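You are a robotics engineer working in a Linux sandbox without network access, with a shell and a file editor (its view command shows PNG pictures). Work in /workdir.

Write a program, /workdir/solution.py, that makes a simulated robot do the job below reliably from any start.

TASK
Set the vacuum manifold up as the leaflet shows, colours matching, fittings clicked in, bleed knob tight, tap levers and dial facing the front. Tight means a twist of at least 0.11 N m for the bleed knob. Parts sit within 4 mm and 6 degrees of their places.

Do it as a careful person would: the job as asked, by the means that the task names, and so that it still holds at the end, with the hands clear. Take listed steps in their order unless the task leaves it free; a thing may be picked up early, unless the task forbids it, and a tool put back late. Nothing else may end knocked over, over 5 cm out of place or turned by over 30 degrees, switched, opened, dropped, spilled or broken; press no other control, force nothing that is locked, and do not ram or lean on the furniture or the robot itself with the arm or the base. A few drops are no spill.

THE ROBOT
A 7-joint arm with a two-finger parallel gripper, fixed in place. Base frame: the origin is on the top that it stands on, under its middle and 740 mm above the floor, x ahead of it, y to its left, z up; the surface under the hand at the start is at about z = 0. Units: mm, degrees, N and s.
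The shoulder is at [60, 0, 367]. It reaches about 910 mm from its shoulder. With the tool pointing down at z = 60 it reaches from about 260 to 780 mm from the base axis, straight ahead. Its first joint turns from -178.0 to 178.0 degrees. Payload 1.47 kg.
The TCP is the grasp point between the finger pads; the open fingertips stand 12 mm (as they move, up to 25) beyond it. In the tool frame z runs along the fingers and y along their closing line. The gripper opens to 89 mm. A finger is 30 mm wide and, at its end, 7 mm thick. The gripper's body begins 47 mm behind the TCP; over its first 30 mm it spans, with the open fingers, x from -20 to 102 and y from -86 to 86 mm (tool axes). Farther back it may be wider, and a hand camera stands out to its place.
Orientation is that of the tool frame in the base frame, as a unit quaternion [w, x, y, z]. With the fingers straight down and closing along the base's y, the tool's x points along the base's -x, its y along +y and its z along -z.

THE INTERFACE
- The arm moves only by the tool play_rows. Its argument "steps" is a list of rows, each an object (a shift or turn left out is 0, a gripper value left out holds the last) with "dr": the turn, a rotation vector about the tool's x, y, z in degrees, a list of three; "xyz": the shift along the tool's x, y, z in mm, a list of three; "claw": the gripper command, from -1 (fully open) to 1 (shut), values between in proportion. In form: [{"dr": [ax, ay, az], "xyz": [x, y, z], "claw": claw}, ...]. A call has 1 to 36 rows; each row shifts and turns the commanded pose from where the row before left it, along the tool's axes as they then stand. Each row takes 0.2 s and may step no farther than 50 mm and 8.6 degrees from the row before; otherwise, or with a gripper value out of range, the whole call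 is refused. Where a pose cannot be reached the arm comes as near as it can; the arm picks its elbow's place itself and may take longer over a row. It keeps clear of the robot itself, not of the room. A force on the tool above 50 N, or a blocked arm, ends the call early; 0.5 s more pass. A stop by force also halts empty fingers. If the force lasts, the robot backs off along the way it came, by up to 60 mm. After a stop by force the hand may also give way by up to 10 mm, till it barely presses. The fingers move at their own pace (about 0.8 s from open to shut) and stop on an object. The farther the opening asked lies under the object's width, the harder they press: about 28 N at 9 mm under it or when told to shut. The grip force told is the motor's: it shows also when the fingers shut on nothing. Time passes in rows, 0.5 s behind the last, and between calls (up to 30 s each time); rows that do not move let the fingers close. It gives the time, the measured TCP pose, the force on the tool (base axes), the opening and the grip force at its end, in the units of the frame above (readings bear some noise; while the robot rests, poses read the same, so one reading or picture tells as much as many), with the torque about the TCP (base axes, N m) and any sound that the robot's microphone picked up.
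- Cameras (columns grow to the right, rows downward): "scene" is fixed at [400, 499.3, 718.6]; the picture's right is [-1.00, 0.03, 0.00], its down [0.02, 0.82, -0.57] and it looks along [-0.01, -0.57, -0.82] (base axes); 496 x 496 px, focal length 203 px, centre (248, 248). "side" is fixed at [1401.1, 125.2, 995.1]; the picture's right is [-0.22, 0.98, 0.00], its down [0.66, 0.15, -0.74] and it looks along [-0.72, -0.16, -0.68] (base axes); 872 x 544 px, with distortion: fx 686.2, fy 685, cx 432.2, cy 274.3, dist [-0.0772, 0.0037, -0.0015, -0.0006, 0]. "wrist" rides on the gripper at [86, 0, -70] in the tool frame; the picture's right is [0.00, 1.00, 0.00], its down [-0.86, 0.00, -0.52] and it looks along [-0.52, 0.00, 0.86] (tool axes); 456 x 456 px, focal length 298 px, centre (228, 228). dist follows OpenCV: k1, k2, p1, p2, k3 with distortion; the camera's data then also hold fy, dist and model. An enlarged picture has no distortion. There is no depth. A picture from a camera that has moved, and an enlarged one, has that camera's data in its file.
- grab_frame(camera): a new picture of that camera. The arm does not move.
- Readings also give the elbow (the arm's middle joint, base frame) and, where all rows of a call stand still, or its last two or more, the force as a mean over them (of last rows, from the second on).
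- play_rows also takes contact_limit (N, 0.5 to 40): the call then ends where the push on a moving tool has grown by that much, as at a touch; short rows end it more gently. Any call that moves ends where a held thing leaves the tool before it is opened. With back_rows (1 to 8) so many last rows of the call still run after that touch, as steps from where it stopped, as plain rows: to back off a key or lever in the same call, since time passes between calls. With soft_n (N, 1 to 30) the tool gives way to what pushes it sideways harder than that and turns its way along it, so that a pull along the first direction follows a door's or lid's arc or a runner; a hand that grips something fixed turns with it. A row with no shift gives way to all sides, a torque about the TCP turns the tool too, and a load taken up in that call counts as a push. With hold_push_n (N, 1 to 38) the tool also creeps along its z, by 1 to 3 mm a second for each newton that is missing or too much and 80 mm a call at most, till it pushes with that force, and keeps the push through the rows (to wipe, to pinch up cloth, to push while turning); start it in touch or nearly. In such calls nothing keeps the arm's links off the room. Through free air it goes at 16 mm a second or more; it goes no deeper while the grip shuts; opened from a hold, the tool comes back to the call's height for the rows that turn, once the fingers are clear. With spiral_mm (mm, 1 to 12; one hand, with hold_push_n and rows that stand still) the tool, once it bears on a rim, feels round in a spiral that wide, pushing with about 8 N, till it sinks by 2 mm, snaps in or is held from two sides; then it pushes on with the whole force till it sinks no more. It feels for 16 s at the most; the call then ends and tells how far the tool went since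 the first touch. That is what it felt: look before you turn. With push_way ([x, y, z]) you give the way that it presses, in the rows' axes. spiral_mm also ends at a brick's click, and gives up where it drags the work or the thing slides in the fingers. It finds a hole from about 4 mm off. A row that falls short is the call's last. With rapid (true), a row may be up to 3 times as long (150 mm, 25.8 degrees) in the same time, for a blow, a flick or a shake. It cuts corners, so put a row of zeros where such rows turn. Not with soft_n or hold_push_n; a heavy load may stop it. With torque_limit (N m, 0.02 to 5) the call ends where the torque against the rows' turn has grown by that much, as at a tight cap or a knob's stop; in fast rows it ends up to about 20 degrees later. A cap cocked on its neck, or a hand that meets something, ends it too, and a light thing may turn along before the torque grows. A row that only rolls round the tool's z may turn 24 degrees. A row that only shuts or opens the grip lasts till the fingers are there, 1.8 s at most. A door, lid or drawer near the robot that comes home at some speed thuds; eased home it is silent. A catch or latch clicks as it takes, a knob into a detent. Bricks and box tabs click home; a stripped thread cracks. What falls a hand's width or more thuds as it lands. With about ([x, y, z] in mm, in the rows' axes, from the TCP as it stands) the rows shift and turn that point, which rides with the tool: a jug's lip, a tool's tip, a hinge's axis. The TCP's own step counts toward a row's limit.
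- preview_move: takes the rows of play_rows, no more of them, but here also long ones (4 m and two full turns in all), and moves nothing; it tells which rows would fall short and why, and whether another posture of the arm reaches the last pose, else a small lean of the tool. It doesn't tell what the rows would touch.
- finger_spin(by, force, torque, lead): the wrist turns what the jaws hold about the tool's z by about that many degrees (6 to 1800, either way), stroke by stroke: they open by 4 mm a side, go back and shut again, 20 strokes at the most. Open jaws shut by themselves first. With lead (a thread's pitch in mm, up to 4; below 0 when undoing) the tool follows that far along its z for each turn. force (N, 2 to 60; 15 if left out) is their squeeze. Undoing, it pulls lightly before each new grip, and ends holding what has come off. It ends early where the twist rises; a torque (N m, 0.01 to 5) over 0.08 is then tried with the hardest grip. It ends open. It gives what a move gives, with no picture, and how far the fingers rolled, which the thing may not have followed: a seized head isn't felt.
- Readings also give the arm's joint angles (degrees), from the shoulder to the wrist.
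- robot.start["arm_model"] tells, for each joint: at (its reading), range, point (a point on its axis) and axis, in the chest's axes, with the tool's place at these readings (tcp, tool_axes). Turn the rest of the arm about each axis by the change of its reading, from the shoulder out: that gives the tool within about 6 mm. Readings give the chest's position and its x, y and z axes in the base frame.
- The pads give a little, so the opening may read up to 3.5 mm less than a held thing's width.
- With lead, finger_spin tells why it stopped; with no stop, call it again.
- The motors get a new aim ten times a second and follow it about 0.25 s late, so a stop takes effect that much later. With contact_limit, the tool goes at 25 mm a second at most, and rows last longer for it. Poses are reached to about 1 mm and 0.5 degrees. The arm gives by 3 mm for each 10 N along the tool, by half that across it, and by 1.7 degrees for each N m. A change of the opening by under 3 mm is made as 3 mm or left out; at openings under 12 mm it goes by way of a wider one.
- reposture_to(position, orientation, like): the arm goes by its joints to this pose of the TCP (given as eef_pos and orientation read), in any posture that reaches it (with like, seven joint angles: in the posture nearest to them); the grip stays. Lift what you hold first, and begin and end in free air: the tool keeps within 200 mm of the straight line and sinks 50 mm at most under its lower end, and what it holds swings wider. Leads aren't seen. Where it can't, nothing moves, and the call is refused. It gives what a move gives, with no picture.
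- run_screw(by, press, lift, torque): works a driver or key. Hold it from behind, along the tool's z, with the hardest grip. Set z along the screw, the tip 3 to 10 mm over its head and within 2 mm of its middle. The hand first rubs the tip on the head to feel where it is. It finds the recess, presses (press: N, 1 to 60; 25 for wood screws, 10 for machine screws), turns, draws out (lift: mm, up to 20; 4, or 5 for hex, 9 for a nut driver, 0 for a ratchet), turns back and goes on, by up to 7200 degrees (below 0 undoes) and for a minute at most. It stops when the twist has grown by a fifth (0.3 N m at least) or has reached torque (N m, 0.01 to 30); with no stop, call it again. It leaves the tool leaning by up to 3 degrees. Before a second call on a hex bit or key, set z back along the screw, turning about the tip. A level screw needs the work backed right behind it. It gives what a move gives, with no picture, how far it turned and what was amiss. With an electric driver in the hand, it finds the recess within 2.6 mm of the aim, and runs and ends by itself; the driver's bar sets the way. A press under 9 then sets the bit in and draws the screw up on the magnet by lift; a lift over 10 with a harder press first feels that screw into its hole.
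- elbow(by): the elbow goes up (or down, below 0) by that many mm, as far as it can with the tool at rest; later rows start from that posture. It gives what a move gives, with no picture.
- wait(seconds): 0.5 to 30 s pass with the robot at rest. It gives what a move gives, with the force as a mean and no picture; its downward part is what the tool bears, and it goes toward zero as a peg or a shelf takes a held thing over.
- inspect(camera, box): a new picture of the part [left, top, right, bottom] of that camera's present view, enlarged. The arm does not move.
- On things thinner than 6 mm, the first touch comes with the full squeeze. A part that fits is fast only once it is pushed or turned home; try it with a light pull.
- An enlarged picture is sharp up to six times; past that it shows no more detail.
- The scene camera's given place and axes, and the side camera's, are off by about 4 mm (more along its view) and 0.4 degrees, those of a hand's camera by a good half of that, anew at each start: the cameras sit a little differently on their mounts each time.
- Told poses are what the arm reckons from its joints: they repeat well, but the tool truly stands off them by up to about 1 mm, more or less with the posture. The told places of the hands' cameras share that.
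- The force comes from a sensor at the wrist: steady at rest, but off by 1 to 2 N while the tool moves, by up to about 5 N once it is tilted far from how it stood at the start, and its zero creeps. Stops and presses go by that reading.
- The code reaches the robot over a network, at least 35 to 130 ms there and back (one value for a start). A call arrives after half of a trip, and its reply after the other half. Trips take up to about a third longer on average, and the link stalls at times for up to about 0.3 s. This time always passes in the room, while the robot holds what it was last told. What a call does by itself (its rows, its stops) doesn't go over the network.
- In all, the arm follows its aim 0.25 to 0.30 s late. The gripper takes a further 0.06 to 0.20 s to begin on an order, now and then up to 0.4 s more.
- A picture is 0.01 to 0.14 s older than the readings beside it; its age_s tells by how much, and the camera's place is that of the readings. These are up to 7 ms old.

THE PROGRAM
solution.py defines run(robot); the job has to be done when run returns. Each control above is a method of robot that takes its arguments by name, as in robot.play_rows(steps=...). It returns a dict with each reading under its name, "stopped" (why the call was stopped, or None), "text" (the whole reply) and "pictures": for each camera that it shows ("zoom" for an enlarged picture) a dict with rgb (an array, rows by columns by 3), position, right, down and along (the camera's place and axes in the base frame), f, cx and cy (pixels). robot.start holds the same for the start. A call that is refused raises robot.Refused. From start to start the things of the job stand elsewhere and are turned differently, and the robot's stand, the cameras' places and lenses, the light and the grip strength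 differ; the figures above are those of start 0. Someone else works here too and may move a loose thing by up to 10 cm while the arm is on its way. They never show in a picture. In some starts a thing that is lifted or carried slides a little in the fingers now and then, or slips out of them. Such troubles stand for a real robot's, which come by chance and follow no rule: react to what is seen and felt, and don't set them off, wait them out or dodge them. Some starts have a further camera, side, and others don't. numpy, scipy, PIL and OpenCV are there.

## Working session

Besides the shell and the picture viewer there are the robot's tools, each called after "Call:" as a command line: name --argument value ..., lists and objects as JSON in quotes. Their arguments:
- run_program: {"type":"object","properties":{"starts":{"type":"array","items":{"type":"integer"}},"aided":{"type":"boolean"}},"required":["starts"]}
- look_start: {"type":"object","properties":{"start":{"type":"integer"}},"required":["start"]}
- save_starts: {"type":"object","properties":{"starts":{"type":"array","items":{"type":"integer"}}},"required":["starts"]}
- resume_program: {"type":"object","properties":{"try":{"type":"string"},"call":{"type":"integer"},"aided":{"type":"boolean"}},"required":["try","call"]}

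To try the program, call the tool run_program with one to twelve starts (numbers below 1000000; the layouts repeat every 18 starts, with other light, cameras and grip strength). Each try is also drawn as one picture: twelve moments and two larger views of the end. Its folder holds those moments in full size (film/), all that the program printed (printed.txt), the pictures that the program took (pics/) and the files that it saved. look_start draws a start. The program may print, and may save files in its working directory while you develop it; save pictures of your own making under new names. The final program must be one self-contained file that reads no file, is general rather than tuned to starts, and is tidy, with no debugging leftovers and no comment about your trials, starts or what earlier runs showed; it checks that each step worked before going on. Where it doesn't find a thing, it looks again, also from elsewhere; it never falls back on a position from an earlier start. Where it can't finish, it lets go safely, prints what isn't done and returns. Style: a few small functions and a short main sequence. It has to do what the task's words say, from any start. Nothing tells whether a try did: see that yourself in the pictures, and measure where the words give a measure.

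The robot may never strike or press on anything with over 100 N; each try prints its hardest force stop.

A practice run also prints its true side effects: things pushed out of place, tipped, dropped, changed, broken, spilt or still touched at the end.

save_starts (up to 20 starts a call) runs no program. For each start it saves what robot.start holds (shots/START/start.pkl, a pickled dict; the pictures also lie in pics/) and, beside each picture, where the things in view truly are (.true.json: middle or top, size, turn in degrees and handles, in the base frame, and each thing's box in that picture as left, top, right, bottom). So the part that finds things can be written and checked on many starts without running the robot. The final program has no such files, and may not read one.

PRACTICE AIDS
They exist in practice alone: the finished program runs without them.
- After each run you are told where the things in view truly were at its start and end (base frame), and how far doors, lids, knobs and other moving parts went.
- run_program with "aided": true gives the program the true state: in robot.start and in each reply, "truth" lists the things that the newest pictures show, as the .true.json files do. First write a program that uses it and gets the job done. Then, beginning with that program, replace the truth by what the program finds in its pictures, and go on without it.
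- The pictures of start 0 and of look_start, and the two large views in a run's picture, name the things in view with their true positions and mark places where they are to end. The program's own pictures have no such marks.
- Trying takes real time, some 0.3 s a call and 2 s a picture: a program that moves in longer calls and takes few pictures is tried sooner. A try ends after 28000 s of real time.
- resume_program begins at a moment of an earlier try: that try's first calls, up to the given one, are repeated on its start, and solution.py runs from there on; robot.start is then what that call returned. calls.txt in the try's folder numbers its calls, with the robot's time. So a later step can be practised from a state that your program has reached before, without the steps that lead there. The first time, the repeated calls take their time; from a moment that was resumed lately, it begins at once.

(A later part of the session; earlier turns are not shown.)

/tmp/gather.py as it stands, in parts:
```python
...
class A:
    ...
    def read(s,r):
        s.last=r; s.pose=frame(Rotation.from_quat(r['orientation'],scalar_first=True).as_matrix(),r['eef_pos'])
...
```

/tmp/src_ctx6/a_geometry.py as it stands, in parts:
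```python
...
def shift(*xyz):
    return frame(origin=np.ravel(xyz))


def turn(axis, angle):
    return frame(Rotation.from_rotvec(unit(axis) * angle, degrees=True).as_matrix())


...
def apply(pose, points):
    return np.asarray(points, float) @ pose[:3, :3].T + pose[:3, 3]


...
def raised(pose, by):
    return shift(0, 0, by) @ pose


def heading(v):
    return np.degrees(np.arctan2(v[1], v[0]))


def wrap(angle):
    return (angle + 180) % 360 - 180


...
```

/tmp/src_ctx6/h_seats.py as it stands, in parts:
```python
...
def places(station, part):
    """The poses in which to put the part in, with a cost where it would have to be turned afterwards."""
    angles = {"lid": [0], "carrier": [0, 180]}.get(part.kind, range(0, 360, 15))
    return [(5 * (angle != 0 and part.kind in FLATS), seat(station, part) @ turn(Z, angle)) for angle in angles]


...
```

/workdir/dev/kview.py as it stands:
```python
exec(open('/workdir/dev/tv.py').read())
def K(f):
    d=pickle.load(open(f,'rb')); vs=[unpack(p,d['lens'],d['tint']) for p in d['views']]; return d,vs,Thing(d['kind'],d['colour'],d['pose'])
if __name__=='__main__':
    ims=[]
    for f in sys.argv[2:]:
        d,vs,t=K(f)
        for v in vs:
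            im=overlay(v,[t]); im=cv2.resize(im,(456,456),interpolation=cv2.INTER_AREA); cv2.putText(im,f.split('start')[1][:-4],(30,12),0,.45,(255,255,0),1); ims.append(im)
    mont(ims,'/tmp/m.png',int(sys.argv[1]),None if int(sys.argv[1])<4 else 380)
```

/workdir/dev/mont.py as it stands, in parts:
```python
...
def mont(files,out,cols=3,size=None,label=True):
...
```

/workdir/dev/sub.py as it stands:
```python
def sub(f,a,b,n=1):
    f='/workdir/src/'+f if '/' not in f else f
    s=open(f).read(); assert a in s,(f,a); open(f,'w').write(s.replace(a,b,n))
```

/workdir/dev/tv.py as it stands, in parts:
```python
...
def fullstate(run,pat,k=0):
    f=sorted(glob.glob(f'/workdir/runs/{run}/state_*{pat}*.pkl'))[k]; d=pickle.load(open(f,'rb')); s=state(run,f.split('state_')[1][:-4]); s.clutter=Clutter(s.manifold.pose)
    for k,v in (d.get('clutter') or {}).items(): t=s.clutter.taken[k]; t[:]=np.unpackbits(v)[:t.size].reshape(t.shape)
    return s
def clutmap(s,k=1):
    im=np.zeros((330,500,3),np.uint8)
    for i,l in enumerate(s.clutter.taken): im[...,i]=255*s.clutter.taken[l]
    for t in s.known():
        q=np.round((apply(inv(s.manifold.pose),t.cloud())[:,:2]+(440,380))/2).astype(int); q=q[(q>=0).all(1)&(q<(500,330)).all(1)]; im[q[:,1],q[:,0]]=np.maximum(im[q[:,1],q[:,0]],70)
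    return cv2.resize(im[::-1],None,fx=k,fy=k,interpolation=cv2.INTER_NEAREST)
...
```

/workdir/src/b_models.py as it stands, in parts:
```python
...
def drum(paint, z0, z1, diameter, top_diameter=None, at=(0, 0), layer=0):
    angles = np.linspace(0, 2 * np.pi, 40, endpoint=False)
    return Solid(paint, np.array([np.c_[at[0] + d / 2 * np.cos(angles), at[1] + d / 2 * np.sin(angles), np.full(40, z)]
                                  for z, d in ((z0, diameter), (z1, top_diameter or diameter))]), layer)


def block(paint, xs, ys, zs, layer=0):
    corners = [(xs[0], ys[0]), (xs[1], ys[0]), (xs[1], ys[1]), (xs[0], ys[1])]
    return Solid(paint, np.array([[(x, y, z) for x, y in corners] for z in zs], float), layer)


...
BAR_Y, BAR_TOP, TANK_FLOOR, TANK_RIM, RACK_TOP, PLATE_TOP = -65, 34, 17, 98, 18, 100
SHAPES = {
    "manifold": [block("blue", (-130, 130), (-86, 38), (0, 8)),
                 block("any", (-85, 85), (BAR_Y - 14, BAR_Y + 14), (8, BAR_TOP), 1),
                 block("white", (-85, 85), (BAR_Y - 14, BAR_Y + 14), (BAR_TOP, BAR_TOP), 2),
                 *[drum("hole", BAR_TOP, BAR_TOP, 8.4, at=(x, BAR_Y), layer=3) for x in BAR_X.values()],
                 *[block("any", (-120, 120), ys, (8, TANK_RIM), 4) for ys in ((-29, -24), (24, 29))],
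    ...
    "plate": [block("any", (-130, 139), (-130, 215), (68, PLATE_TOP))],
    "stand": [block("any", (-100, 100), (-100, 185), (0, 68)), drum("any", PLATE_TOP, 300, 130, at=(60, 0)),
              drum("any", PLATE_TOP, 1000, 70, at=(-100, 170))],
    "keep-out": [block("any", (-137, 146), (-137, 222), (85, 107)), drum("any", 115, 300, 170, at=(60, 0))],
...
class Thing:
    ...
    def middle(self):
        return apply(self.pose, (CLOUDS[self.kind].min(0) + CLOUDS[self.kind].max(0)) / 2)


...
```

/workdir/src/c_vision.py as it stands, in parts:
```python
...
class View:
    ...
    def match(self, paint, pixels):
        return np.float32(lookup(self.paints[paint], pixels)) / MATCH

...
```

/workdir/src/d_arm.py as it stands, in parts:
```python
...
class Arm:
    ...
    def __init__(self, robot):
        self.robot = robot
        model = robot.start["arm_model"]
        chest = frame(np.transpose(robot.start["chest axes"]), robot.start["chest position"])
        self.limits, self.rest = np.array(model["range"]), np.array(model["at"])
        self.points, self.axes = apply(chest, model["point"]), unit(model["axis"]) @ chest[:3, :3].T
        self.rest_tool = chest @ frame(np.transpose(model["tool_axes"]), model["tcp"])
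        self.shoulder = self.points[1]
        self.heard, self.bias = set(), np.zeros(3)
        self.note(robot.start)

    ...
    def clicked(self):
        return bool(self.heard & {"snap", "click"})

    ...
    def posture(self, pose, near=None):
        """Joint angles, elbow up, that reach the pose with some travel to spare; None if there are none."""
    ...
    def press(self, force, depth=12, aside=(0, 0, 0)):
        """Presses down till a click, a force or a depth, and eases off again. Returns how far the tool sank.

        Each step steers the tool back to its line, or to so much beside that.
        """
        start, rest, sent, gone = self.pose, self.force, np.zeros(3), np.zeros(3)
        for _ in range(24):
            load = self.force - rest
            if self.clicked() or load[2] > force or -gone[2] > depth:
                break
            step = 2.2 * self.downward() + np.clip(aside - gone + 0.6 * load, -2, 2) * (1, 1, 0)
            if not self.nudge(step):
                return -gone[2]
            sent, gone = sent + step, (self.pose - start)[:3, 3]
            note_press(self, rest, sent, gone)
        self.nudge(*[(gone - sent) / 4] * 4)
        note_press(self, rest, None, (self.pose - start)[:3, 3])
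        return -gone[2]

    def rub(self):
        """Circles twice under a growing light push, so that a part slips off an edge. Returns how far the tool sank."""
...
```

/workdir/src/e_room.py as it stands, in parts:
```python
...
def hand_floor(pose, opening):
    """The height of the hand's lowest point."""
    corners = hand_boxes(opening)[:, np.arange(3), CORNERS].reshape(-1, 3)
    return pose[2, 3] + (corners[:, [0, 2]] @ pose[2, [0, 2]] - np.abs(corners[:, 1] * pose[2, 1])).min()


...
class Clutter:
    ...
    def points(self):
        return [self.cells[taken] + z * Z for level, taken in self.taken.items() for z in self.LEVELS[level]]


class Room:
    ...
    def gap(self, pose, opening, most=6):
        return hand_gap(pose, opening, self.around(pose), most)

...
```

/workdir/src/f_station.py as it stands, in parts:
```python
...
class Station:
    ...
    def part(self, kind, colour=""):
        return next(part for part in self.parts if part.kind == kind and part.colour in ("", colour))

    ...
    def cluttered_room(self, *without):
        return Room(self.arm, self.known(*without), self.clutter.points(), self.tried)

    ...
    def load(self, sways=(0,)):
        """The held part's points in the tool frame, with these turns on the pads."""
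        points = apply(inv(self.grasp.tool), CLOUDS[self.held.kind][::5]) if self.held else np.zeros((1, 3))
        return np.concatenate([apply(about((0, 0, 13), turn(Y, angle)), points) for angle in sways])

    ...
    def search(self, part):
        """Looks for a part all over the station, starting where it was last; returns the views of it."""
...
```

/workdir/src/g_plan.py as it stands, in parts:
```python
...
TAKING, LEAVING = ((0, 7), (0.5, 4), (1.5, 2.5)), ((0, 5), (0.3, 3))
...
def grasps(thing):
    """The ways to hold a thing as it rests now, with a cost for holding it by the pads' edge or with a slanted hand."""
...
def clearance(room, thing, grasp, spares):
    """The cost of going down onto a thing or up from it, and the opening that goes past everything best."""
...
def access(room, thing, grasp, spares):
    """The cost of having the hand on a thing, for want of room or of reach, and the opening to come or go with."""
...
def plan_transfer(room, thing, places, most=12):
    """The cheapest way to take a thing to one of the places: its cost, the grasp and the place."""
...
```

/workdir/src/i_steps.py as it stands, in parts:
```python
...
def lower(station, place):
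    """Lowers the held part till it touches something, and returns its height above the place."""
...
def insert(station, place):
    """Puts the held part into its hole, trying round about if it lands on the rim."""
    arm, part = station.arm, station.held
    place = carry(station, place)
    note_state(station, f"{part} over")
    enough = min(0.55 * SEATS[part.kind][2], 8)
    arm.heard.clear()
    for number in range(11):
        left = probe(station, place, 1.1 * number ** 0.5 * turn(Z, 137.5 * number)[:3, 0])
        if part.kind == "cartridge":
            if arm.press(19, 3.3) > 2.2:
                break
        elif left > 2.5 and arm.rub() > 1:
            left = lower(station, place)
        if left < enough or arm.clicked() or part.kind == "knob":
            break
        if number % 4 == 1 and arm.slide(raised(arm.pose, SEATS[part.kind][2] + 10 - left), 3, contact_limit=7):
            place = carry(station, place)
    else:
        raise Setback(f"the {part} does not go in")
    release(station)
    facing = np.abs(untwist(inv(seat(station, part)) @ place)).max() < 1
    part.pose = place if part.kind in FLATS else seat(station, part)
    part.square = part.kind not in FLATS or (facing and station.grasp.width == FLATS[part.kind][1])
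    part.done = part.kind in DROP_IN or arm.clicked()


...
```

View /tmp/m.png

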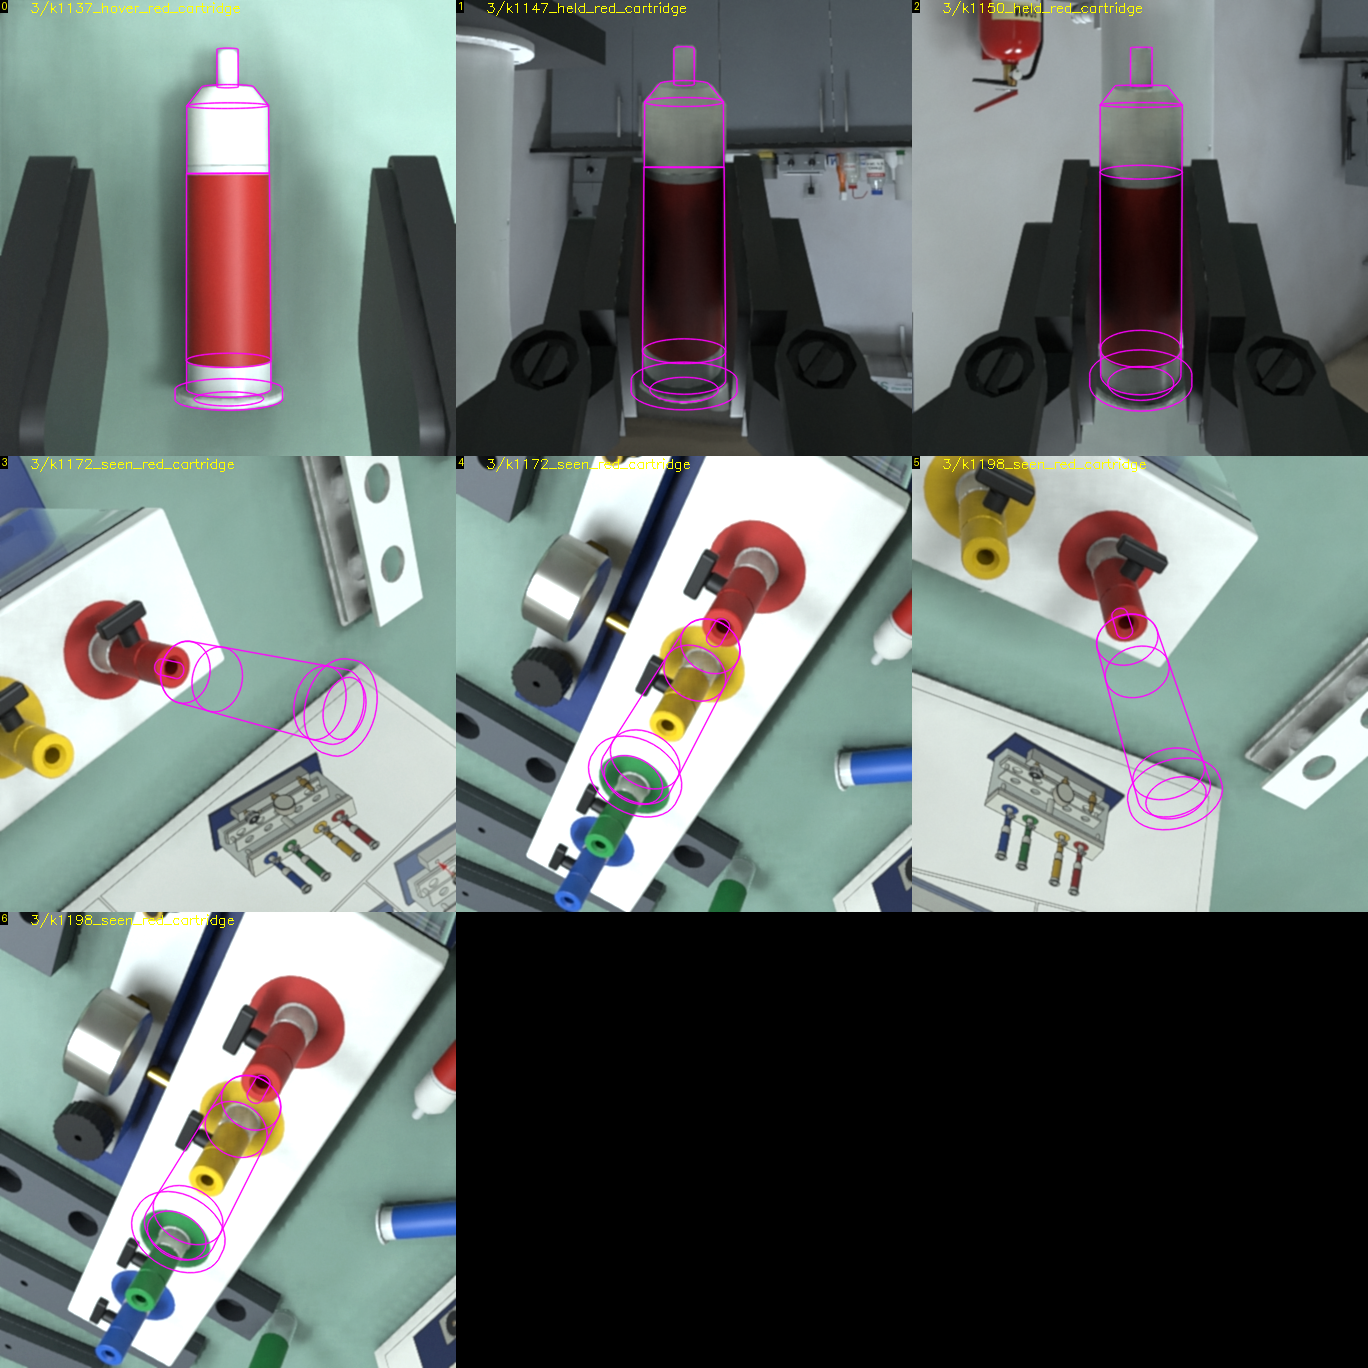

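```bash
cd /workdir; python3 - <<'P'
import re,glob
for f in sorted(glob.glob('runs/038_*/printed.txt')):
    L=open(f).read().split('\n'); part=''; out=[]; i=0
    while i<len(L):
        l=L[i]
        if re.match(r'\w.* #\d+',l): part=l.split(' #')[0]
        if 'cartridge' in part and l.strip().startswith('down'):
            seq=[]; j=i+1
            while L[j].strip().startswith('.'):
                v=[float(x) for x in re.findall(r'-?\d+\.\d*',L[j])]
                if 'eased' not in L[j]: seq.append('%.0f@%.1f'%(v[2],-v[5])+('S' if 'SNAP' in L[j] else ''))
                j+=1
            print(f[9:16],part[0],re.search(r'\[.*?\]',l).group(0),' '.join(seq[-4:]),'->',L[j].strip()[:12])
        i+=1
P
grep -h SLID runs/038_*/printed.txt | wc -l; for s in 0 3 4 6 7 12 16 17; do echo -n "$s: "; awk '/ #[0-9]+ /{p=$1" "$2} /SLID/{gsub(/[][]/," "); if ($4*$4+$5*$5>12 || $6*$6>25) printf "%s (%s %s %s) ", p,$4,$5,$6}' runs/038_start$s/printed.txt; echo; done; grep -H "Trying" runs/038_start{0,6,16,4,12}/printed.txt | grep -v "way out\|get at" | cut -c1-150
```

```text
start0/ r [-0.2 -0.3  8.2] 7@1.8 11@2.1 12@2.6 15@4.3 -> seen [ 0.5 -
start0/ y [-0.4  0.1  6.5] 5@0.9 9@1.4 9@2.6 12@3.4 -> seen [ 0.4  
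start0/ g [-0.  -0.2  6.8] 7@0.6 9@1.4 9@3.1 12@3.9 -> seen [0.2 0.
start0/ b [-0.8  0.1  7.1] 3@0.4 6@1.5 9@1.9 12@3.6 -> seen [ 0.8  
start12 y [0.1 0.3 7.4] 8@1.3 10@1.7 16@1.9 16@3.5 -> seen [-1.   
start16 r [ 0.3 -0.1  7.3] 3@0.5 6@1.5 9@2.8 11@3.6 -> seen [ 0.9  
start16 y [0.3 0.2 6.5] 7@0.9 8@2.6 12@3.2 7@6.9S -> seen [-1.1  
start16 g [0.4 0.2 7.3] 5@1.3 8@1.6 12@1.8 14@3.5 -> seen [-0.  -
start16 b [0.2 0.2 7.2] 8@1.6 12@1.9 14@2.0 16@3.8 -> seen [-0.2  
start3/ r [-0.9  0.2  7.4] 4@0.5 2@3.5 -> seen [ 0.7  
start4/ r [0.4 0.7 7.5] 8@0.1 15@0.1 18@-0.0 23@0.1 -> down [-0.8  
start4/ r [-0.8  0.4  7.7] 8@1.4 11@1.9 15@1.9 16@3.6 -> seen [-0.2  
start4/ y [0.5 0.9 7.4] 7@0.1 12@0.3 18@0.3 21@0.3 -> down [-0.5  
start4/ y [-0.5  1.   7.4] 7@0.1 11@0.2 18@0.3 22@0.3 -> held 0.64
start4/ y [ 0.5 -1.3  7.6] 4@1.2 7@1.4 11@2.2 13@3.5 -> seen [-0.   
start4/ g [0.5 0.6 7.5] 2@0.8 6@1.3 10@1.6 10@3.3 -> seen [ 0.5 -
start4/ b [ 0.8 -0.2  6.8] 8@1.2 12@1.7 16@1.9 16@3.6 -> seen [ 0.4  
start6/ r [0.  0.7 7.7] 7@1.2 10@2.7 13@3.1 17@4.0 -> seen [-0.5  
start6/ y [1.  0.6 7.2] 7@0.1 12@0.2 17@0.2 21@0.2 -> down [-1.1  
start6/ y [-1.1  0.1  7.3] 8@0.1 11@0.4 17@0.4 21@0.5 -> held 0.78
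start6/ y [ 1.6 -0.8  7.4] 10@1.9 14@2.0 18@2.3 18@4.0 -> seen [-0.4  
start6/ g [0.2 0.2 7.1] 10@1.4 11@1.6 15@2.2 16@3.7 -> seen [ 0.1  
start6/ b [0.1 1.1 7.3] 10@0.1 14@0.1 17@0.1 21@0.2 -> down [-0.5 -
start6/ b [-0.5 -0.   7.4] 8@1.3 12@1.9 14@2.1 14@3.8 -> seen [-0.2  
start7/ r [-0.  -0.2  6.6] 3@0.3 7@1.1 7@2.4 12@3.4 -> seen [ 0.4  
start7/ y [-0.4  0.3  7.8] 7@-0.0 12@-0.1 17@-0.0 20@-0.1 -> down [-0.6  
start7/ y [-0.6  0.   8. ] 6@1.5 10@1.7 14@2.1 14@4.0 -> seen [-0.5  
start7/ b [0.4 0.3 7. ] 9@1.5 10@2.5 13@3.0 9@7.0S -> seen [-0.9  
35
0: 
3: nipple #615 (-1.6 5. 1.7) red cartridge (3.4 -5.1 10.) 
4: 
6: 
7: 
12: nipple #630 (4.9 0.8 1.1) 
16: carrier #84 (-1. 3.7 -1.1) nipple #546 (-1.8 4.2 -0.1) nipple #629 (-3.4 4.2 -1.) nipple #669 (-0.2 4.3 2.3) red cartridge (-1.5 1.5 -5.2) 
17: 
runs/038_start0/printed.txt:Trying again: there is no clear way to go.
runs/038_start0/printed.txt:Trying again: there is no clear way to go.
runs/038_start16/printed.txt:Trying again: the hand was held up (stopped in row 7: the held thing left the tool; the commanded pose is now the measure
runs/038_start12/printed.txt:Trying again: there is no clear way to go.
runs/038_start12/printed.txt:Trying again: there is no clear way to go.
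runs/038_start12/printed.txt:Trying again: the fingers did not shut on the nipple as they should.
```

```bash
cd /workdir; for s in 0 12 16; do grep -v '^ *\. \|^$' runs/038_start$s/printed.txt | cut -c1-130 | grep -B4 -A5 "no clear way\|left the tool\|did not shut" | head -36; echo ======; done; for s in 6 7; do grep -v '^ *\. \|^$' runs/038_start$s/printed.txt | cut -c1-150 | awk '/stops so far: 1/&&!a{a=1; for(i=1;i<=7;i++)print b[(NR+i+7)%8]; print; print "--"} /stops so far: 2/&&!c{c=1; for(i=1;i<=7;i++)print b[(NR+i+7)%8]; print} {b[(NR+7)%8]=$0}'; echo ====; done
```

```text
    seen [ 0.7 -0.2 -0.1  0.2  0.2  0. ] lik 0.89 2
  host lid [ 0.5 -0.1 -0. ] lik 0.74 2
green cartridge #1245 direct slants 30 60 w 17.4 31.4 lik 0.90 at [366.  22.   9.]
    hover lik 0.81 shown 1.00
Trying again: there is no clear way to go.
  (setback at #1256)
  host lid [-0.4 -0.   0. ] lik 0.75 2
green cartridge #1283 DETOUR slants 0 0 w 17.4 31.4 lik 0.89 at [363.  25.   8.]
    hover lik 0.81 shown 1.00
    held 0.62 SLID [-1.   0.3  0.5] 0.80
--
    seen [ 0.6 -0.2  0.1  0.4  0.3  0. ] lik 0.89 2
  host lid [-0.1 -0.3  0. ] lik 0.67 2
blue cartridge #1411 direct slants 30 60 w 17.4 31.4 lik 0.89 at [ 303. -180.    9.]
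    hover lik 0.73 shown 1.00
Trying again: there is no clear way to go.
  (setback at #1422)
  host lid [ 0.1  0.1 -0. ] lik 0.67 2
blue cartridge #1450 direct slants 46 45 w 17.4 31.4 lik 0.90 at [ 300. -182.    9.]
    hover lik 0.90 shown 0.99
    held 0.53 SLID [-0.4  1.1  1.9] 0.79
======
stock missing [] lens [ 0.3   0.06 -1.52  0.18  0.04 -0.27]
  host manifold [-0.1  0.2  0. ] lik 0.92 2
carrier #98 direct slants 8 8 w 16 30 lik 0.79 at [-292.  -98.   38.]
Trying again: there is no clear way to go.
  (setback at #99)
  host manifold [-0.1  0.3  0.1] lik 0.85 2
carrier #121 direct slants 8 8 w 16 30 lik 0.69 at [-293.  -97.   38.]
Trying again: there is no clear way to go.
  (setback at #122)
  host manifold [ 0.2  0.  -0. ] lik 0.86 2
carrier #143 direct slants 30 30 w 16 30 lik 0.69 at [-293.  -97.   38.]
    hover lik 0.84 shown 1.00
    held 0.63 
--
    seen [ 0.1 -1.2  0.8  0.4 -0.6 -0. ] lik 0.75 2
  host manifold [-0.4 -0.7  0. ] lik 0.78 2
nipple #550 direct slants 38 52 w 9 23 lik 0.88 at [ -58. -264.    8.]
    hover lik 0.85 shown 1.00
Trying again: the fingers did not shut on the nipple as they should.
  (setback at #561)
  host manifold [ 0.5 -0.  -0.2] lik 0.75 2
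nipple #593 DETOUR slants 0 0 w 16 30 lik 0.87 at [ -56. -321.    8.]
    hover lik 0.91 shown 1.00
    held 0.55 SLID [-1.2  1.6 -0.2] 0.69
======
    held 0.37 SLID [-1.8  4.2 -0.1] 0.67
  host manifold [ 0.1  0.1 -0. ] lik 0.79 2
nipple #588 direct slants 45 45 w 9 23 lik 0.91 at [ 120. -236.    8.]
    hover lik 0.94 shown 1.00
Trying again: the hand was held up (stopped in row 7: the held thing left the tool; the commanded pose is now the measured one).
  (setback at #601)
  host manifold [-0.1 -0.1 -0. ] lik 0.74 2
nipple #629 DETOUR slants 0 0 w 16 30 lik 0.88 at [  -5. -306.    8.]
    hover lik 0.92 shown 1.00
    held 0.44 SLID [-3.4  4.2 -1. ] 0.69
======
====
    held 0.53 SLID [-1.  -0.2 -0.1] 0.90
    down [-0.4 -0.2 -0.1] F [ 0.2  0.1 -2.4] w 58.0 row 9: touch
    seen [-0.6  0.  -0.3 -0.  -0.  -0. ] lik 0.96 2
  host manifold [-0.1 -0.1  0. ] lik 0.76 2
knob #388 direct slants 0 0 w 27.6 41.6 lik 0.84 at [ 100. -156.   25.]
    hover lik 0.70 shown 1.00
    held 0.74 
    down [-2.6 -0.9  7.9] F [-0.7 -0.3  0.1] w 27.6 stops so far: 1, the hardest at 50 N | row 4: the force on the tool passed its limit at 50 N (the 
--
Trying again: the fingers cannot get at the green cartridge.
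  (setback at #1431)
FAILED green cartridge
  host lid [ 0. -0. -0.] lik 0.90 2
blue cartridge #1449 direct slants 38 52 w 17.4 31.4 lik 0.93 at [ 182. -198.    9.]
    hover lik 0.92 shown 1.00
    held 0.57 
    down [0.4 0.3 7. ] F [-0.2 -1.1  1.2] w 17.9 stops so far: 2, the hardest at 50 N | row 5: touch
====
```

```bash
cd /workdir; sed -n '/^knob/,/^nipple/p' runs/038_start6/printed.txt | cut -c1-330 | head -12; echo;  sed -n '/^knob/,/^nipple/p' runs/038_start7/printed.txt | cut -c1-250 | head -12; echo; grep -n "stops so far" runs/038_start7/printed.txt | cut -c1-90 | awk -F'so far: ' '{k=substr($2,1,1)} k!=p{print; p=k}'; grep -h -A3 '^knob' runs/038_start*/printed.txt | grep down | cut -c1-70; for s in 0 3 4 12 16 17; do sed -n '/^knob/,/^nipple/p' runs/038_start$s/printed.txt | grep -v 'hover\|host\|^nipple' | cut -c1-90; done
```

```text
knob #391 direct slants 0 0 w 27.6 41.6 lik 0.87 at [ 124. -117.   14.]
    hover lik 0.72 shown 1.00
    held 0.72 
    down [ 0.4 -1.3  6.7] F [ 0.   0.  -0.5] w 27.1 row 4: touch
      . [-0.8 -2.   6.2] [0.  0.1 0. ] [-1.4  0.4 -3. ]  
    seen [-0.3 -0.4  7.4 -0.2  1.3  0. ] lik 0.89 2
    tight after 48  F [ 0.1 -0.1 -0.1] w 41.3 fingers rolled: 1.0 | strokes: 2 | stopped: the twist at the wrist rose to the torque asked for
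    seen [-0.2 -0.9  0.9 -0.8  0.1 -0. ] lik 0.74 2
  host manifold [ 0.2  0.  -0.2] lik 0.77 2
nipple #556 direct slants 52 38 w 9 23 lik 0.89 at [  95. -276.    8.]

knob #388 direct slants 0 0 w 27.6 41.6 lik 0.84 at [ 100. -156.   25.]
    hover lik 0.70 shown 1.00
    held 0.74 
    down [-2.6 -0.9  7.9] F [-0.7 -0.3  0.1] w 27.6 stops so far: 1, the hardest at 50 N | row 4: the force on the tool passed its limit at 50 N (the readings are from after the stop)
      . [ 0.5 -1.9  4.7] [0.  0.1 0. ] [-1.4  0.6 -3. ]  
    seen [-2.  -0.4  7.2 -0.1 -1.4  0. ] lik 0.92 2
    tight after 48  F [ 0.1 -0.2 -0.2] w 42.0 stops so far: 1, the hardest at 50 N | fingers rolled: 1.0 | strokes: 2 | stopped: the twist at the wrist rose to the torque asked for
    seen [-2.5 -1.4  0.9 -1.9  0.1  0. ] lik 0.72 2
  host manifold [-1.6  0.1 -1. ] lik 0.76 2
nipple #549 direct slants 38 52 w 9 23 lik 0.90 at [   1. -226.    8.]

48:    down [-2.6 -0.9  7.9] F [-0.7 -0.3  0.1] w 27.6 stops so far: 1, the hardest at 50 
248:    down [0.4 0.3 7. ] F [-0.2 -1.1  1.2] w 17.9 stops so far: 2, the hardest at 50 N 
    down [-0.1 -0.2  6.5] F [-0.1  0.3  0.3] w 28.0 row 4: touch
    down [-0.4 -0.6  6.7] F [-0.1 -0.9  0.2] w 27.2 row 4: touch
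    down [-0.6  0.1  7.6] F [-0.6 -1.6 -0.7] w 27.5 row 3: touch
    down [-0.2 -0.1  7. ] F [ 0.6  0.1 -0.1] w 27.5 row 4: touch
    down [ 0.5 -0.   7.4] F [-0.5 -0.7 -0.1] w 27.3 row 3: touch
    down [-0.4  0.1  6.8] F [-0.1 -0.4  0.2] w 27.1 row 4: touch
    down [ 0.4 -1.3  6.7] F [ 0.   0.  -0.5] w 27.1 row 4: touch
    down [-2.6 -0.9  7.9] F [-0.7 -0.3  0.1] w 27.6 stops so far: 1, t
knob #374 direct slants 0 0 w 27.6 41.6 lik 0.80 at [ 132. -135.   14.]
    held 0.49 
    down [-0.1 -0.2  6.5] F [-0.1  0.3  0.3] w 28.0 row 4: touch
      . [-1.   2.4  7.2] [ 0.  -0.1  0. ] [-1.4  0.6 -3. ]  
    seen [ 0.4 -0.9  7.3 -2.  -0.6  0. ] lik 0.86 2
    tight after 48  F [0.3 0.1 0.1] w 42.0 fingers rolled: 1.0 | strokes: 2 | stopped: the
    seen [-0.2 -1.   1.1 -1.9  0.9 -0. ] lik 0.71 2
knob #440 direct slants 38 52 w 27.6 41.6 lik 0.90 at [  43. -154.   13.]
    held 0.82 
    down [ 0.5 -0.   7.4] F [-0.5 -0.7 -0.1] w 27.3 row 3: touch
      . [-0.5 -1.7  7.6] [0. 0. 0.] [-1.3 -0.7 -3. ]  
    seen [ 0.6 -0.3  7.2 -2.  -0.6  0. ] lik 0.85 2
    tight after 48  F [-0.6 -0.3  0.2] w 41.1 fingers rolled: 1.0 | strokes: 2 | stopped: 
    seen [ 0.7 -0.9  0.9 -2.7 -0.3 -0. ] lik 0.71 2
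knob #428 direct slants 0 0 w 27.6 41.6 lik 0.87 at [  33. -155.   25.]
    held 0.76 
    down [-0.4  0.1  6.8] F [-0.1 -0.4  0.2] w 27.1 row 4: touch
      . [ 1.4 -1.5  5.4] [-0.1  0.   0. ] [-1.3 -0.8 -3. ]  
    seen [-0.7 -1.   7.1 -2.4  1.4 -0. ] lik 0.83 2
    tight after 48  F [ 0.   0.1 -0.3] w 41.2 fingers rolled: 1.0 | strokes: 2 | stopped: 
    seen [-0.6 -1.1  0.7 -2.4  1.1 -0. ] lik 0.71 2
knob #390 direct slants 0 0 w 27.6 41.6 lik 0.84 at [ 124. -148.   14.]
    held 0.22 
    down [-0.4 -0.6  6.7] F [-0.1 -0.9  0.2] w 27.2 row 4: touch
      . [ 0.5 -3.   6.9] [ 0.   0.1 -0.1] [-1.4  0.4 -3. ]  
    seen [ 0.3 -1.1  7.3  0.4 -1.4  0. ] lik 0.92 2
    tight after 48  F [-0.1 -1.2  0.4] w 41.1 fingers rolled: 1.0 | strokes: 2 | stopped: 
    seen [ 0.1 -1.2  0.8  0.4 -0.6 -0. ] lik 0.75 2
knob #372 direct slants 0 0 w 27.6 41.6 lik 0.90 at [  49. -129.   25.]
    held 0.80 
    down [-0.6  0.1  7.6] F [-0.6 -1.6 -0.7] w 27.5 row 3: touch
      . [ 0.7 -0.8  3.4] [ 0.   0.1 -0.8] [-1.3 -0.8 -3. ]  
    seen [-0.5 -0.4  7.5 -0.9  0.2  0. ] lik 0.84 2
    tight after 49  F [-0.4 -0.5 -0.8] w 42.0 fingers rolled: 1.0 | strokes: 2 | stopped: 
    seen [-0.2 -0.8  0.8 -1.6  0.2  0. ] lik 0.73 2
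knob #599 direct slants 0 0 w 27.6 41.6 lik 0.85 at [   6. -123.   25.]
    held 0.50 
    down [-0.2 -0.1  7. ] F [ 0.6  0.1 -0.1] w 27.5 row 4: touch
      . [2.5 0.5 5.3] [-0.1 -0.1  0. ] [-1.1 -1.  -3. ]  
    seen [ 0.6 -0.7  7.4 -1.6 -1.3  0. ] lik 0.90 2
    tight after 48  F [0.2 0.6 0.1] w 42.0 fingers rolled: 1.0 | strokes: 2 | stopped: the
    seen [-0.5 -0.2  0.9  0.6  0.1  0. ] lik 0.74 2
```

```bash
cd /workdir; sed -n '/^blue cartridge/,$p' runs/038_start6/printed.txt | grep -v '^$' | cut -c1-130 | tail -32; sed -n '/^blue cartridge #1449/,/down/p' runs/038_start7/printed.txt | cut -c1-150; grep -c . runs/038_start7/calls.txt; awk 'NR>1{d=$2-t; if($1>1150 && $4!="inspect") printf "%s:%s%.1f ", $1, substr($4,1,1), d} {t=$2}' runs/038_start7/calls.txt | tail -c 900
```

```text
blue cartridge #1473 direct slants 60 30 w 17.4 31.4 lik 0.91 at [ 206. -209.    9.]
    hover lik 0.94 shown 1.00
    held 0.69 SLID [-0.7  0.6  1.4] 0.82
    down [0.1 1.1 7.3] F [-0.5 -0.2  0.3] w 18.0 row 5: touch
      . [ 1.5 -0.1  2.2] [-0.2  0.1  0. ] [-1.1  0.2 -2.2]  
      . [0.7 0.3 5.8] [-0.1  0.1 -0.1] [-1.1  0.2 -4.4]  
      . [-1.3  0.6  9.8] [ 0.1  0.2 -0.1] [-1.6  0.5 -6.6]  
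      . [ 0.6 -0.3 13.9] [-0.2  0.4 -0.1] [-3.6  0.8 -8.8]  
      . [ 0.5  0.4 17.2] [-0.3  0.4 -0.1] [ -4.1   0.4 -11. ]  
      . [-0.7  0.8 21. ] [-0.1  0.5 -0.2] [ -4.6   0.4 -13.2]  
      . [ 0.3 -0.1 -0.1] [-0.1  0.1 -0.1] eased  
    down [-0.5 -0.   7.4] F [ 0.3 -0.7  0.5] w 18.0 row 5: touch
      . [ 0.7 -0.3  2.5] [-0.5  0.3 -0.3] [-1.1  0.2 -2.2]  
      . [ 0.2 -0.3  5.2] [-0.4 -0.2 -0.9] [-1.2 -0.1 -4.4]  
      . [ 0.  -0.9  8.3] [-0.4 -0.4 -1.3] [-1.8  0.1 -6.6]  
      . [ 0.  -1.7 11.8] [-0.4 -0.6 -1.9] [-2.5  0.1 -8.8]  
      . [-0.6 -1.3 13.9] [-0.3 -0.7 -2.1] [ -3.2  -0.1 -11. ]  
      . [ 0.6 -1.5 13.7] [-0.7 -1.1 -3.8] [ -4.3  -0.  -13.2]  
      . [ 1.5 -1.7 -0.1] [-0.5 -1.5 -3.4] eased  
    seen [-0.2  0.1  4.5 -2.  -4.1  0. ] lik 0.91 2
      . [-0.5  0.   1.8] [-0.3 -1.1 -0.1] [ 0.8 -1.8 -2.2]  
      . [ 0.  -0.3  4. ] [ 1.7 -3.2 -0.5] [ 1.6 -3.6 -4.4]  
      . [-0.2  0.5  7.5] [ 1.9 -4.9 -0.3] [ 0.7 -5.4 -6.6]  
      . [-0.7  0.2 10. ] [ 1.2 -4.9 -0.5] [-0.5 -5.3 -8.8]  
      . [-0.5  0.4 12.9] [ 0.7 -5.4 -0.8] [ -1.3  -5.5 -11. ]  
      . [-0.2  0.4 15.1] [ 1.4 -5.  -1.4] [ -1.5  -5.  -13.2]  
      . [-0.4  0.7 17.5] [ 1.7 -4.9 -1.8] [ -2.2  -4.9 -15.4]  
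    pushed to 4.0 lean [-1.9  5.4  0. ] SNAP
    seen [-0.4  0.1 -0.3  0.2  0.1 -0. ] lik 0.90 2
calls 1546 real 3078 cpu 227 setbacks 0 failed []
blue cartridge #1449 direct slants 38 52 w 17.4 31.4 lik 0.93 at [ 182. -198.    9.]
    hover lik 0.92 shown 1.00
    held 0.57 
    down [0.4 0.3 7. ] F [-0.2 -1.1  1.2] w 17.9 stops so far: 2, the hardest at 50 N | row 5: touch
1494
5:r1.6 1386:w1.1 1388:r1.8 1389:w1.1 1391:r2.0 1392:r1.5 1393:w1.1 1395:r1.7 1396:w1.2 1398:p14.4 1399:p0.9 1400:p0.9 1401:r2.5 1402:r1.5 1403:w1.2 1405:r1.9 1406:w1.1 1408:r2.8 1409:r1.5 1410:w1.1 1412:r2.6 1413:w1.1 1415:p13.0 1416:p0.9 1417:p0.8 1418:r1.9 1419:r1.5 1420:w1.1 1422:r1.8 1423:w1.1 1425:r2.3 1426:r1.5 1427:w1.1 1429:r1.7 1430:w1.1 1432:p13.0 1433:p0.9 1434:p0.9 1435:r1.8 1436:r1.4 1437:w1.1 1439:r1.9 1440:w1.1 1442:r2.9 1443:w1.1 1445:r2.7 1446:r1.8 1447:r1.7 1448:w1.2 1450:p3.0 1451:r1.9 1452:r1.8 1453:r1.7 1454:r1.8 1455:r1.8 1456:r1.8 1457:w1.1 1459:p4.1 1460:p1.4 1461:p1.3 1462:p1.5 1463:p1.5 1464:r1.7 1465:r1.6 1466:r1.8 1467:r1.7 1468:w1.1 1470:p2.4 1471:p1.6 1472:p0.8 1473:p0.9 1474:p0.9 1475:p0.9 1476:p0.8 1477:p0.9 1478:p1.5 1479:p1.1 1480:p1.7 1481:p1.1 1482:p1.4 1483:r2.1 1484:r1.8 1485:r1.8 1486:r1.8 1487:w1.1 1489:r2.0 1490:r1.9 1491:w1.1 1493:p1.9 1494:p0.9 
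```

```bash
cd /workdir; cat > /tmp/t4.py <<'P'
exec(open('/workdir/dev/kview.py').read().split("if __name__")[0])
from collections import Counter
ims=[]
for run,name in (('038_start3','carrier'),('038_start4','carrier'),('038_start17','lid')):
    s=fullstate(run,name); p=s.part(name); room=s.cluttered_room(p)
    c,g,pl=plan_transfer(room,p,places(s,p)); pose=p.pose@g.tool
    s.held,s.grasp=p,g; s.arm.pose=raised(pose,15); s.arm.joints=s.arm.posture(s.arm.pose); r=s.cluttered_room(); load=s.load(); op=g.width
    print(run,pose[:3,3],'joints',s.arm.joints,'gap',r.gap(s.arm.pose,op),'dist',r.distance(apply(s.arm.pose,load),10))
    plate = SHAPES["keep-out"][0].rings[0, :, :2]; C=Counter()
    for distance, angle in itertools.product(range(0, 130, 10), range(0, 360, 30)):
        way = [shift(k * turn(Z, angle)[:3, 0]) @ s.arm.pose for k in range(0, distance + 1, 5)]
        fp = apply(way[-1], load)[:, :2]
        if ((fp > plate.min(0)) & (fp < plate.max(0))).all(1).any(): continue
        for i,q in enumerate(way[1:] + [raised(way[-1], h) for h in range(10, 100, 10)]):
            why='gap' if r.gap(q,op)<=.5 else 'dist' if r.distance(apply(q,load),3)<3 else 'ik' if s.arm.posture(q,s.arm.joints) is None else 'arm' if r.posture(q,s.arm.joints) is None else ''
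            if why:
                C[why]+=1
                if distance<70 and why=='dist' and C[why]<4: d,k=r.tree.query(apply(q,load)); print('   ',distance,angle,i,why,r.points[k[d.argmin()]])
                break
        else: C['ok']+=1
    print(C); s.held=None; ims.append(clutmap(s,1))
mont(ims,'/tmp/m.png',3,None)
P
rm -f /tmp/m.png; OMP_NUM_THREADS=1 timeout 300 python3 -u /tmp/t4.py
```

```text
038_start3 [103.11 284.74  77.16] joints [ 81.42   2.39   0.   165.53   0.02  12.08  70.83] gap 6 dist 0.9924189980931422
    60 60 0 dist [100.   180.    43.71]
    60 90 0 dist [ 75.   185.    19.43]
    60 120 0 dist [100.   180.    24.29]
Counter({'dist': 36})
038_start4 [ 90.35 280.8   82.19] joints [ 83.89   0.14   0.01 166.74   0.    13.12  68.5 ] gap 6 dist 0.9413511716823586
    60 90 0 dist [100.   175.    19.43]
Counter({'dist': 34})
038_start17 [116.57 272.18  43.08] joints [ 78.3   11.55  -0.01 166.02  -0.05   2.43 -11.62] gap 6 dist 2.2545653406590747
    50 90 0 dist [100.   180.    38.86]
    60 0 0 dist [ 90.   185.    48.57]
    60 60 0 dist [100.   180.    48.57]
Counter({'dist': 46})
```

View /tmp/m.png

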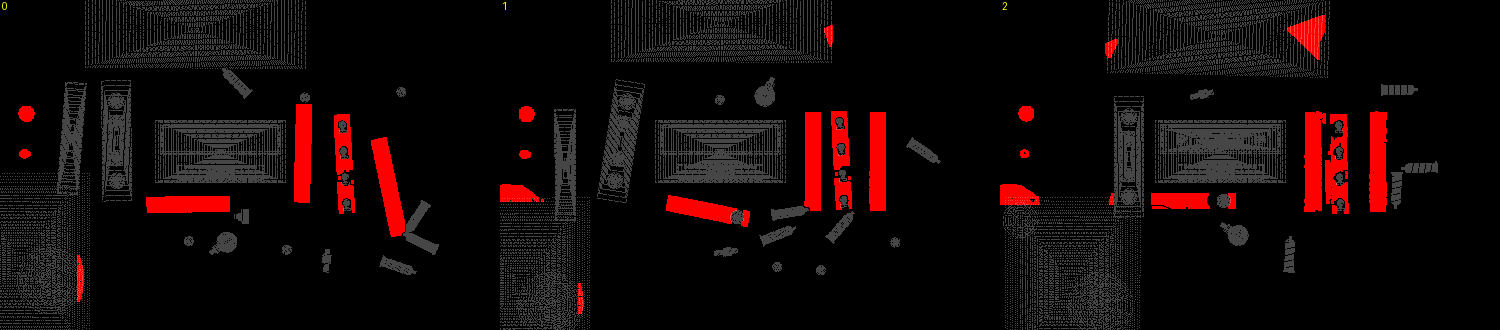

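```bash
cd /workdir; python3 - <<'P'
import sys; sys.path.insert(0,'/workdir/dev')
from sub import sub
sub('b_models.py','''[block("any", (-100, 100), (-100, 185), (0, 68)), drum("any", PLATE_TOP, 300, 130, at=(60, 0)),
              drum(''','''[drum("any", PLATE_TOP, 300, 130, at=(60, 0)), drum(''')
sub('d_arm.py','''        self.heard, self.bias = set(), np.zeros(3)''','''        self.heard, self.bias, self.pushed = set(), np.zeros(3), 0''')
sub('d_arm.py','''            load = self.force - rest
''','''            load = self.force - rest
            self.pushed = load[2]
''')
sub('i_steps.py','''            if arm.press(19, 3.3) > 2.2:
                break
        elif left > 2.5 and arm.rub() > 1:
            left = lower(station, place)
        if left < enough or arm.clicked() or part.kind == "knob":
            break
''','''            enough = left + 1 if arm.press(19, 3.3) > 2.2 and arm.pushed > 7 else -9
        elif part.kind != "knob" and left > 2.5 and arm.rub() > 1:
            left = lower(station, place)
        if left < enough or arm.clicked() or part.kind == "knob":
            break
''')
P
OMP_NUM_THREADS=1 timeout 300 python3 -u /tmp/t4.py | grep Counter; cat > dev/reach.py <<'P'
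exec(open('/workdir/dev/kview.py').read().split("if __name__")[0])
from collections import Counter
def why(s,t):
    room=s.cluttered_room(t); C=Counter(); G=list(grasps(t))
    for c,g in G:
        pose=t.pose@g.tool; cl=clearance(room,t,g,TAKING)[1]
        w='blocked' if not cl else 'ik' if s.arm.posture(pose) is None else 'arm' if room.posture(pose) is None else 'rise' if not access(room,t,g,TAKING)[1] else 'OK'
        C[w,g.width]+=1
    r=t.middle()-s.arm.shoulder; print(t,t.middle().round(),'r %.0f'%np.hypot(*r[:2]),'axis vs radial %.0f'%wrap(heading(t.pose[:3,2])-heading(r)),dict(C))
if __name__=='__main__':
    s=fullstate('038_start7','green_cartridge'); why(s,s.part('cartridge','green'))
    s=fullstate('038_start12','red_cartridge'); why(s,s.part('cartridge','red')); why(s,s.part('cartridge','green'))
    for tilt in (0,15,30,38,45,52,60,70):
        for flip in (0,180):
            best=0
            for r in range(700,900,4):
                pose=shift(60+r,0,2)@turn(Y,180-tilt)@turn(Z,flip)@shift(0,0,-24); pose=raised(pose,1.3-hand_floor(pose,20))
                j=s.arm.posture(pose)
                if j is not None: best=(r,j.round(),apply(pose,(0,0,15)).round())
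            print(tilt,flip,best)
P
OMP_NUM_THREADS=1 timeout 500 python3 -u dev/reach.py
```

```text
Counter({'dist': 32, 'ok': 4})
Counter({'dist': 24, 'ok': 10})
Counter({'gap': 22, 'dist': 18, 'ok': 6})
green cartridge [ 784. -395.    9.] r 825 axis vs radial 136 {('blocked', 17.4): 142, ('ik', 17.4): 202, ('OK', 17.4): 1, ('arm', 17.4): 1, ('ik', 74): 299, ('blocked', 74): 49}
red cartridge [ 828. -218.    9.] r 798 axis vs radial -95 {('ik', 17.4): 329, ('blocked', 17.4): 17, ('blocked', 74): 348}
green cartridge [ 835. -173.    9.] r 794 axis vs radial -154 {('blocked', 17.4): 338, ('ik', 74): 282, ('blocked', 74): 54}
0 0 0
0 180 (716, array([-0., 83., -0., 32.,  0., 65., -0.]), array([776.,   0.,  11.]))
15 0 0
15 180 (780, array([-0., 87., -0., 30.,  0., 48., -0.]), array([838.,   0.,  14.]))
30 0 0
30 180 (828, array([-0., 90.,  0., 31.,  0., 29., -0.]), array([883.,   0.,  17.]))
38 0 0
38 180 (844, array([-0., 91.,  0., 34.,  0., 17., -0.]), array([898.,   0.,  18.]))
45 0 0
45 180 (856, array([-0., 97.,  0., 28.,  0., 10., -0.]), array([910.,   0.,  18.]))
52 0 0
52 180 (860, array([ -0., 100.,   0.,  26.,   0.,   1.,  -0.]), array([913.,   0.,  19.]))
60 0 0
60 180 (856, array([ -0., 103.,   0.,  27.,  -0., -11.,  -0.]), array([908.,   0.,  19.]))
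70 0 0
70 180 (840, array([ -0., 108.,   0.,  28.,  -0., -25.,   0.]), array([892.,   0.,  21.]))
```

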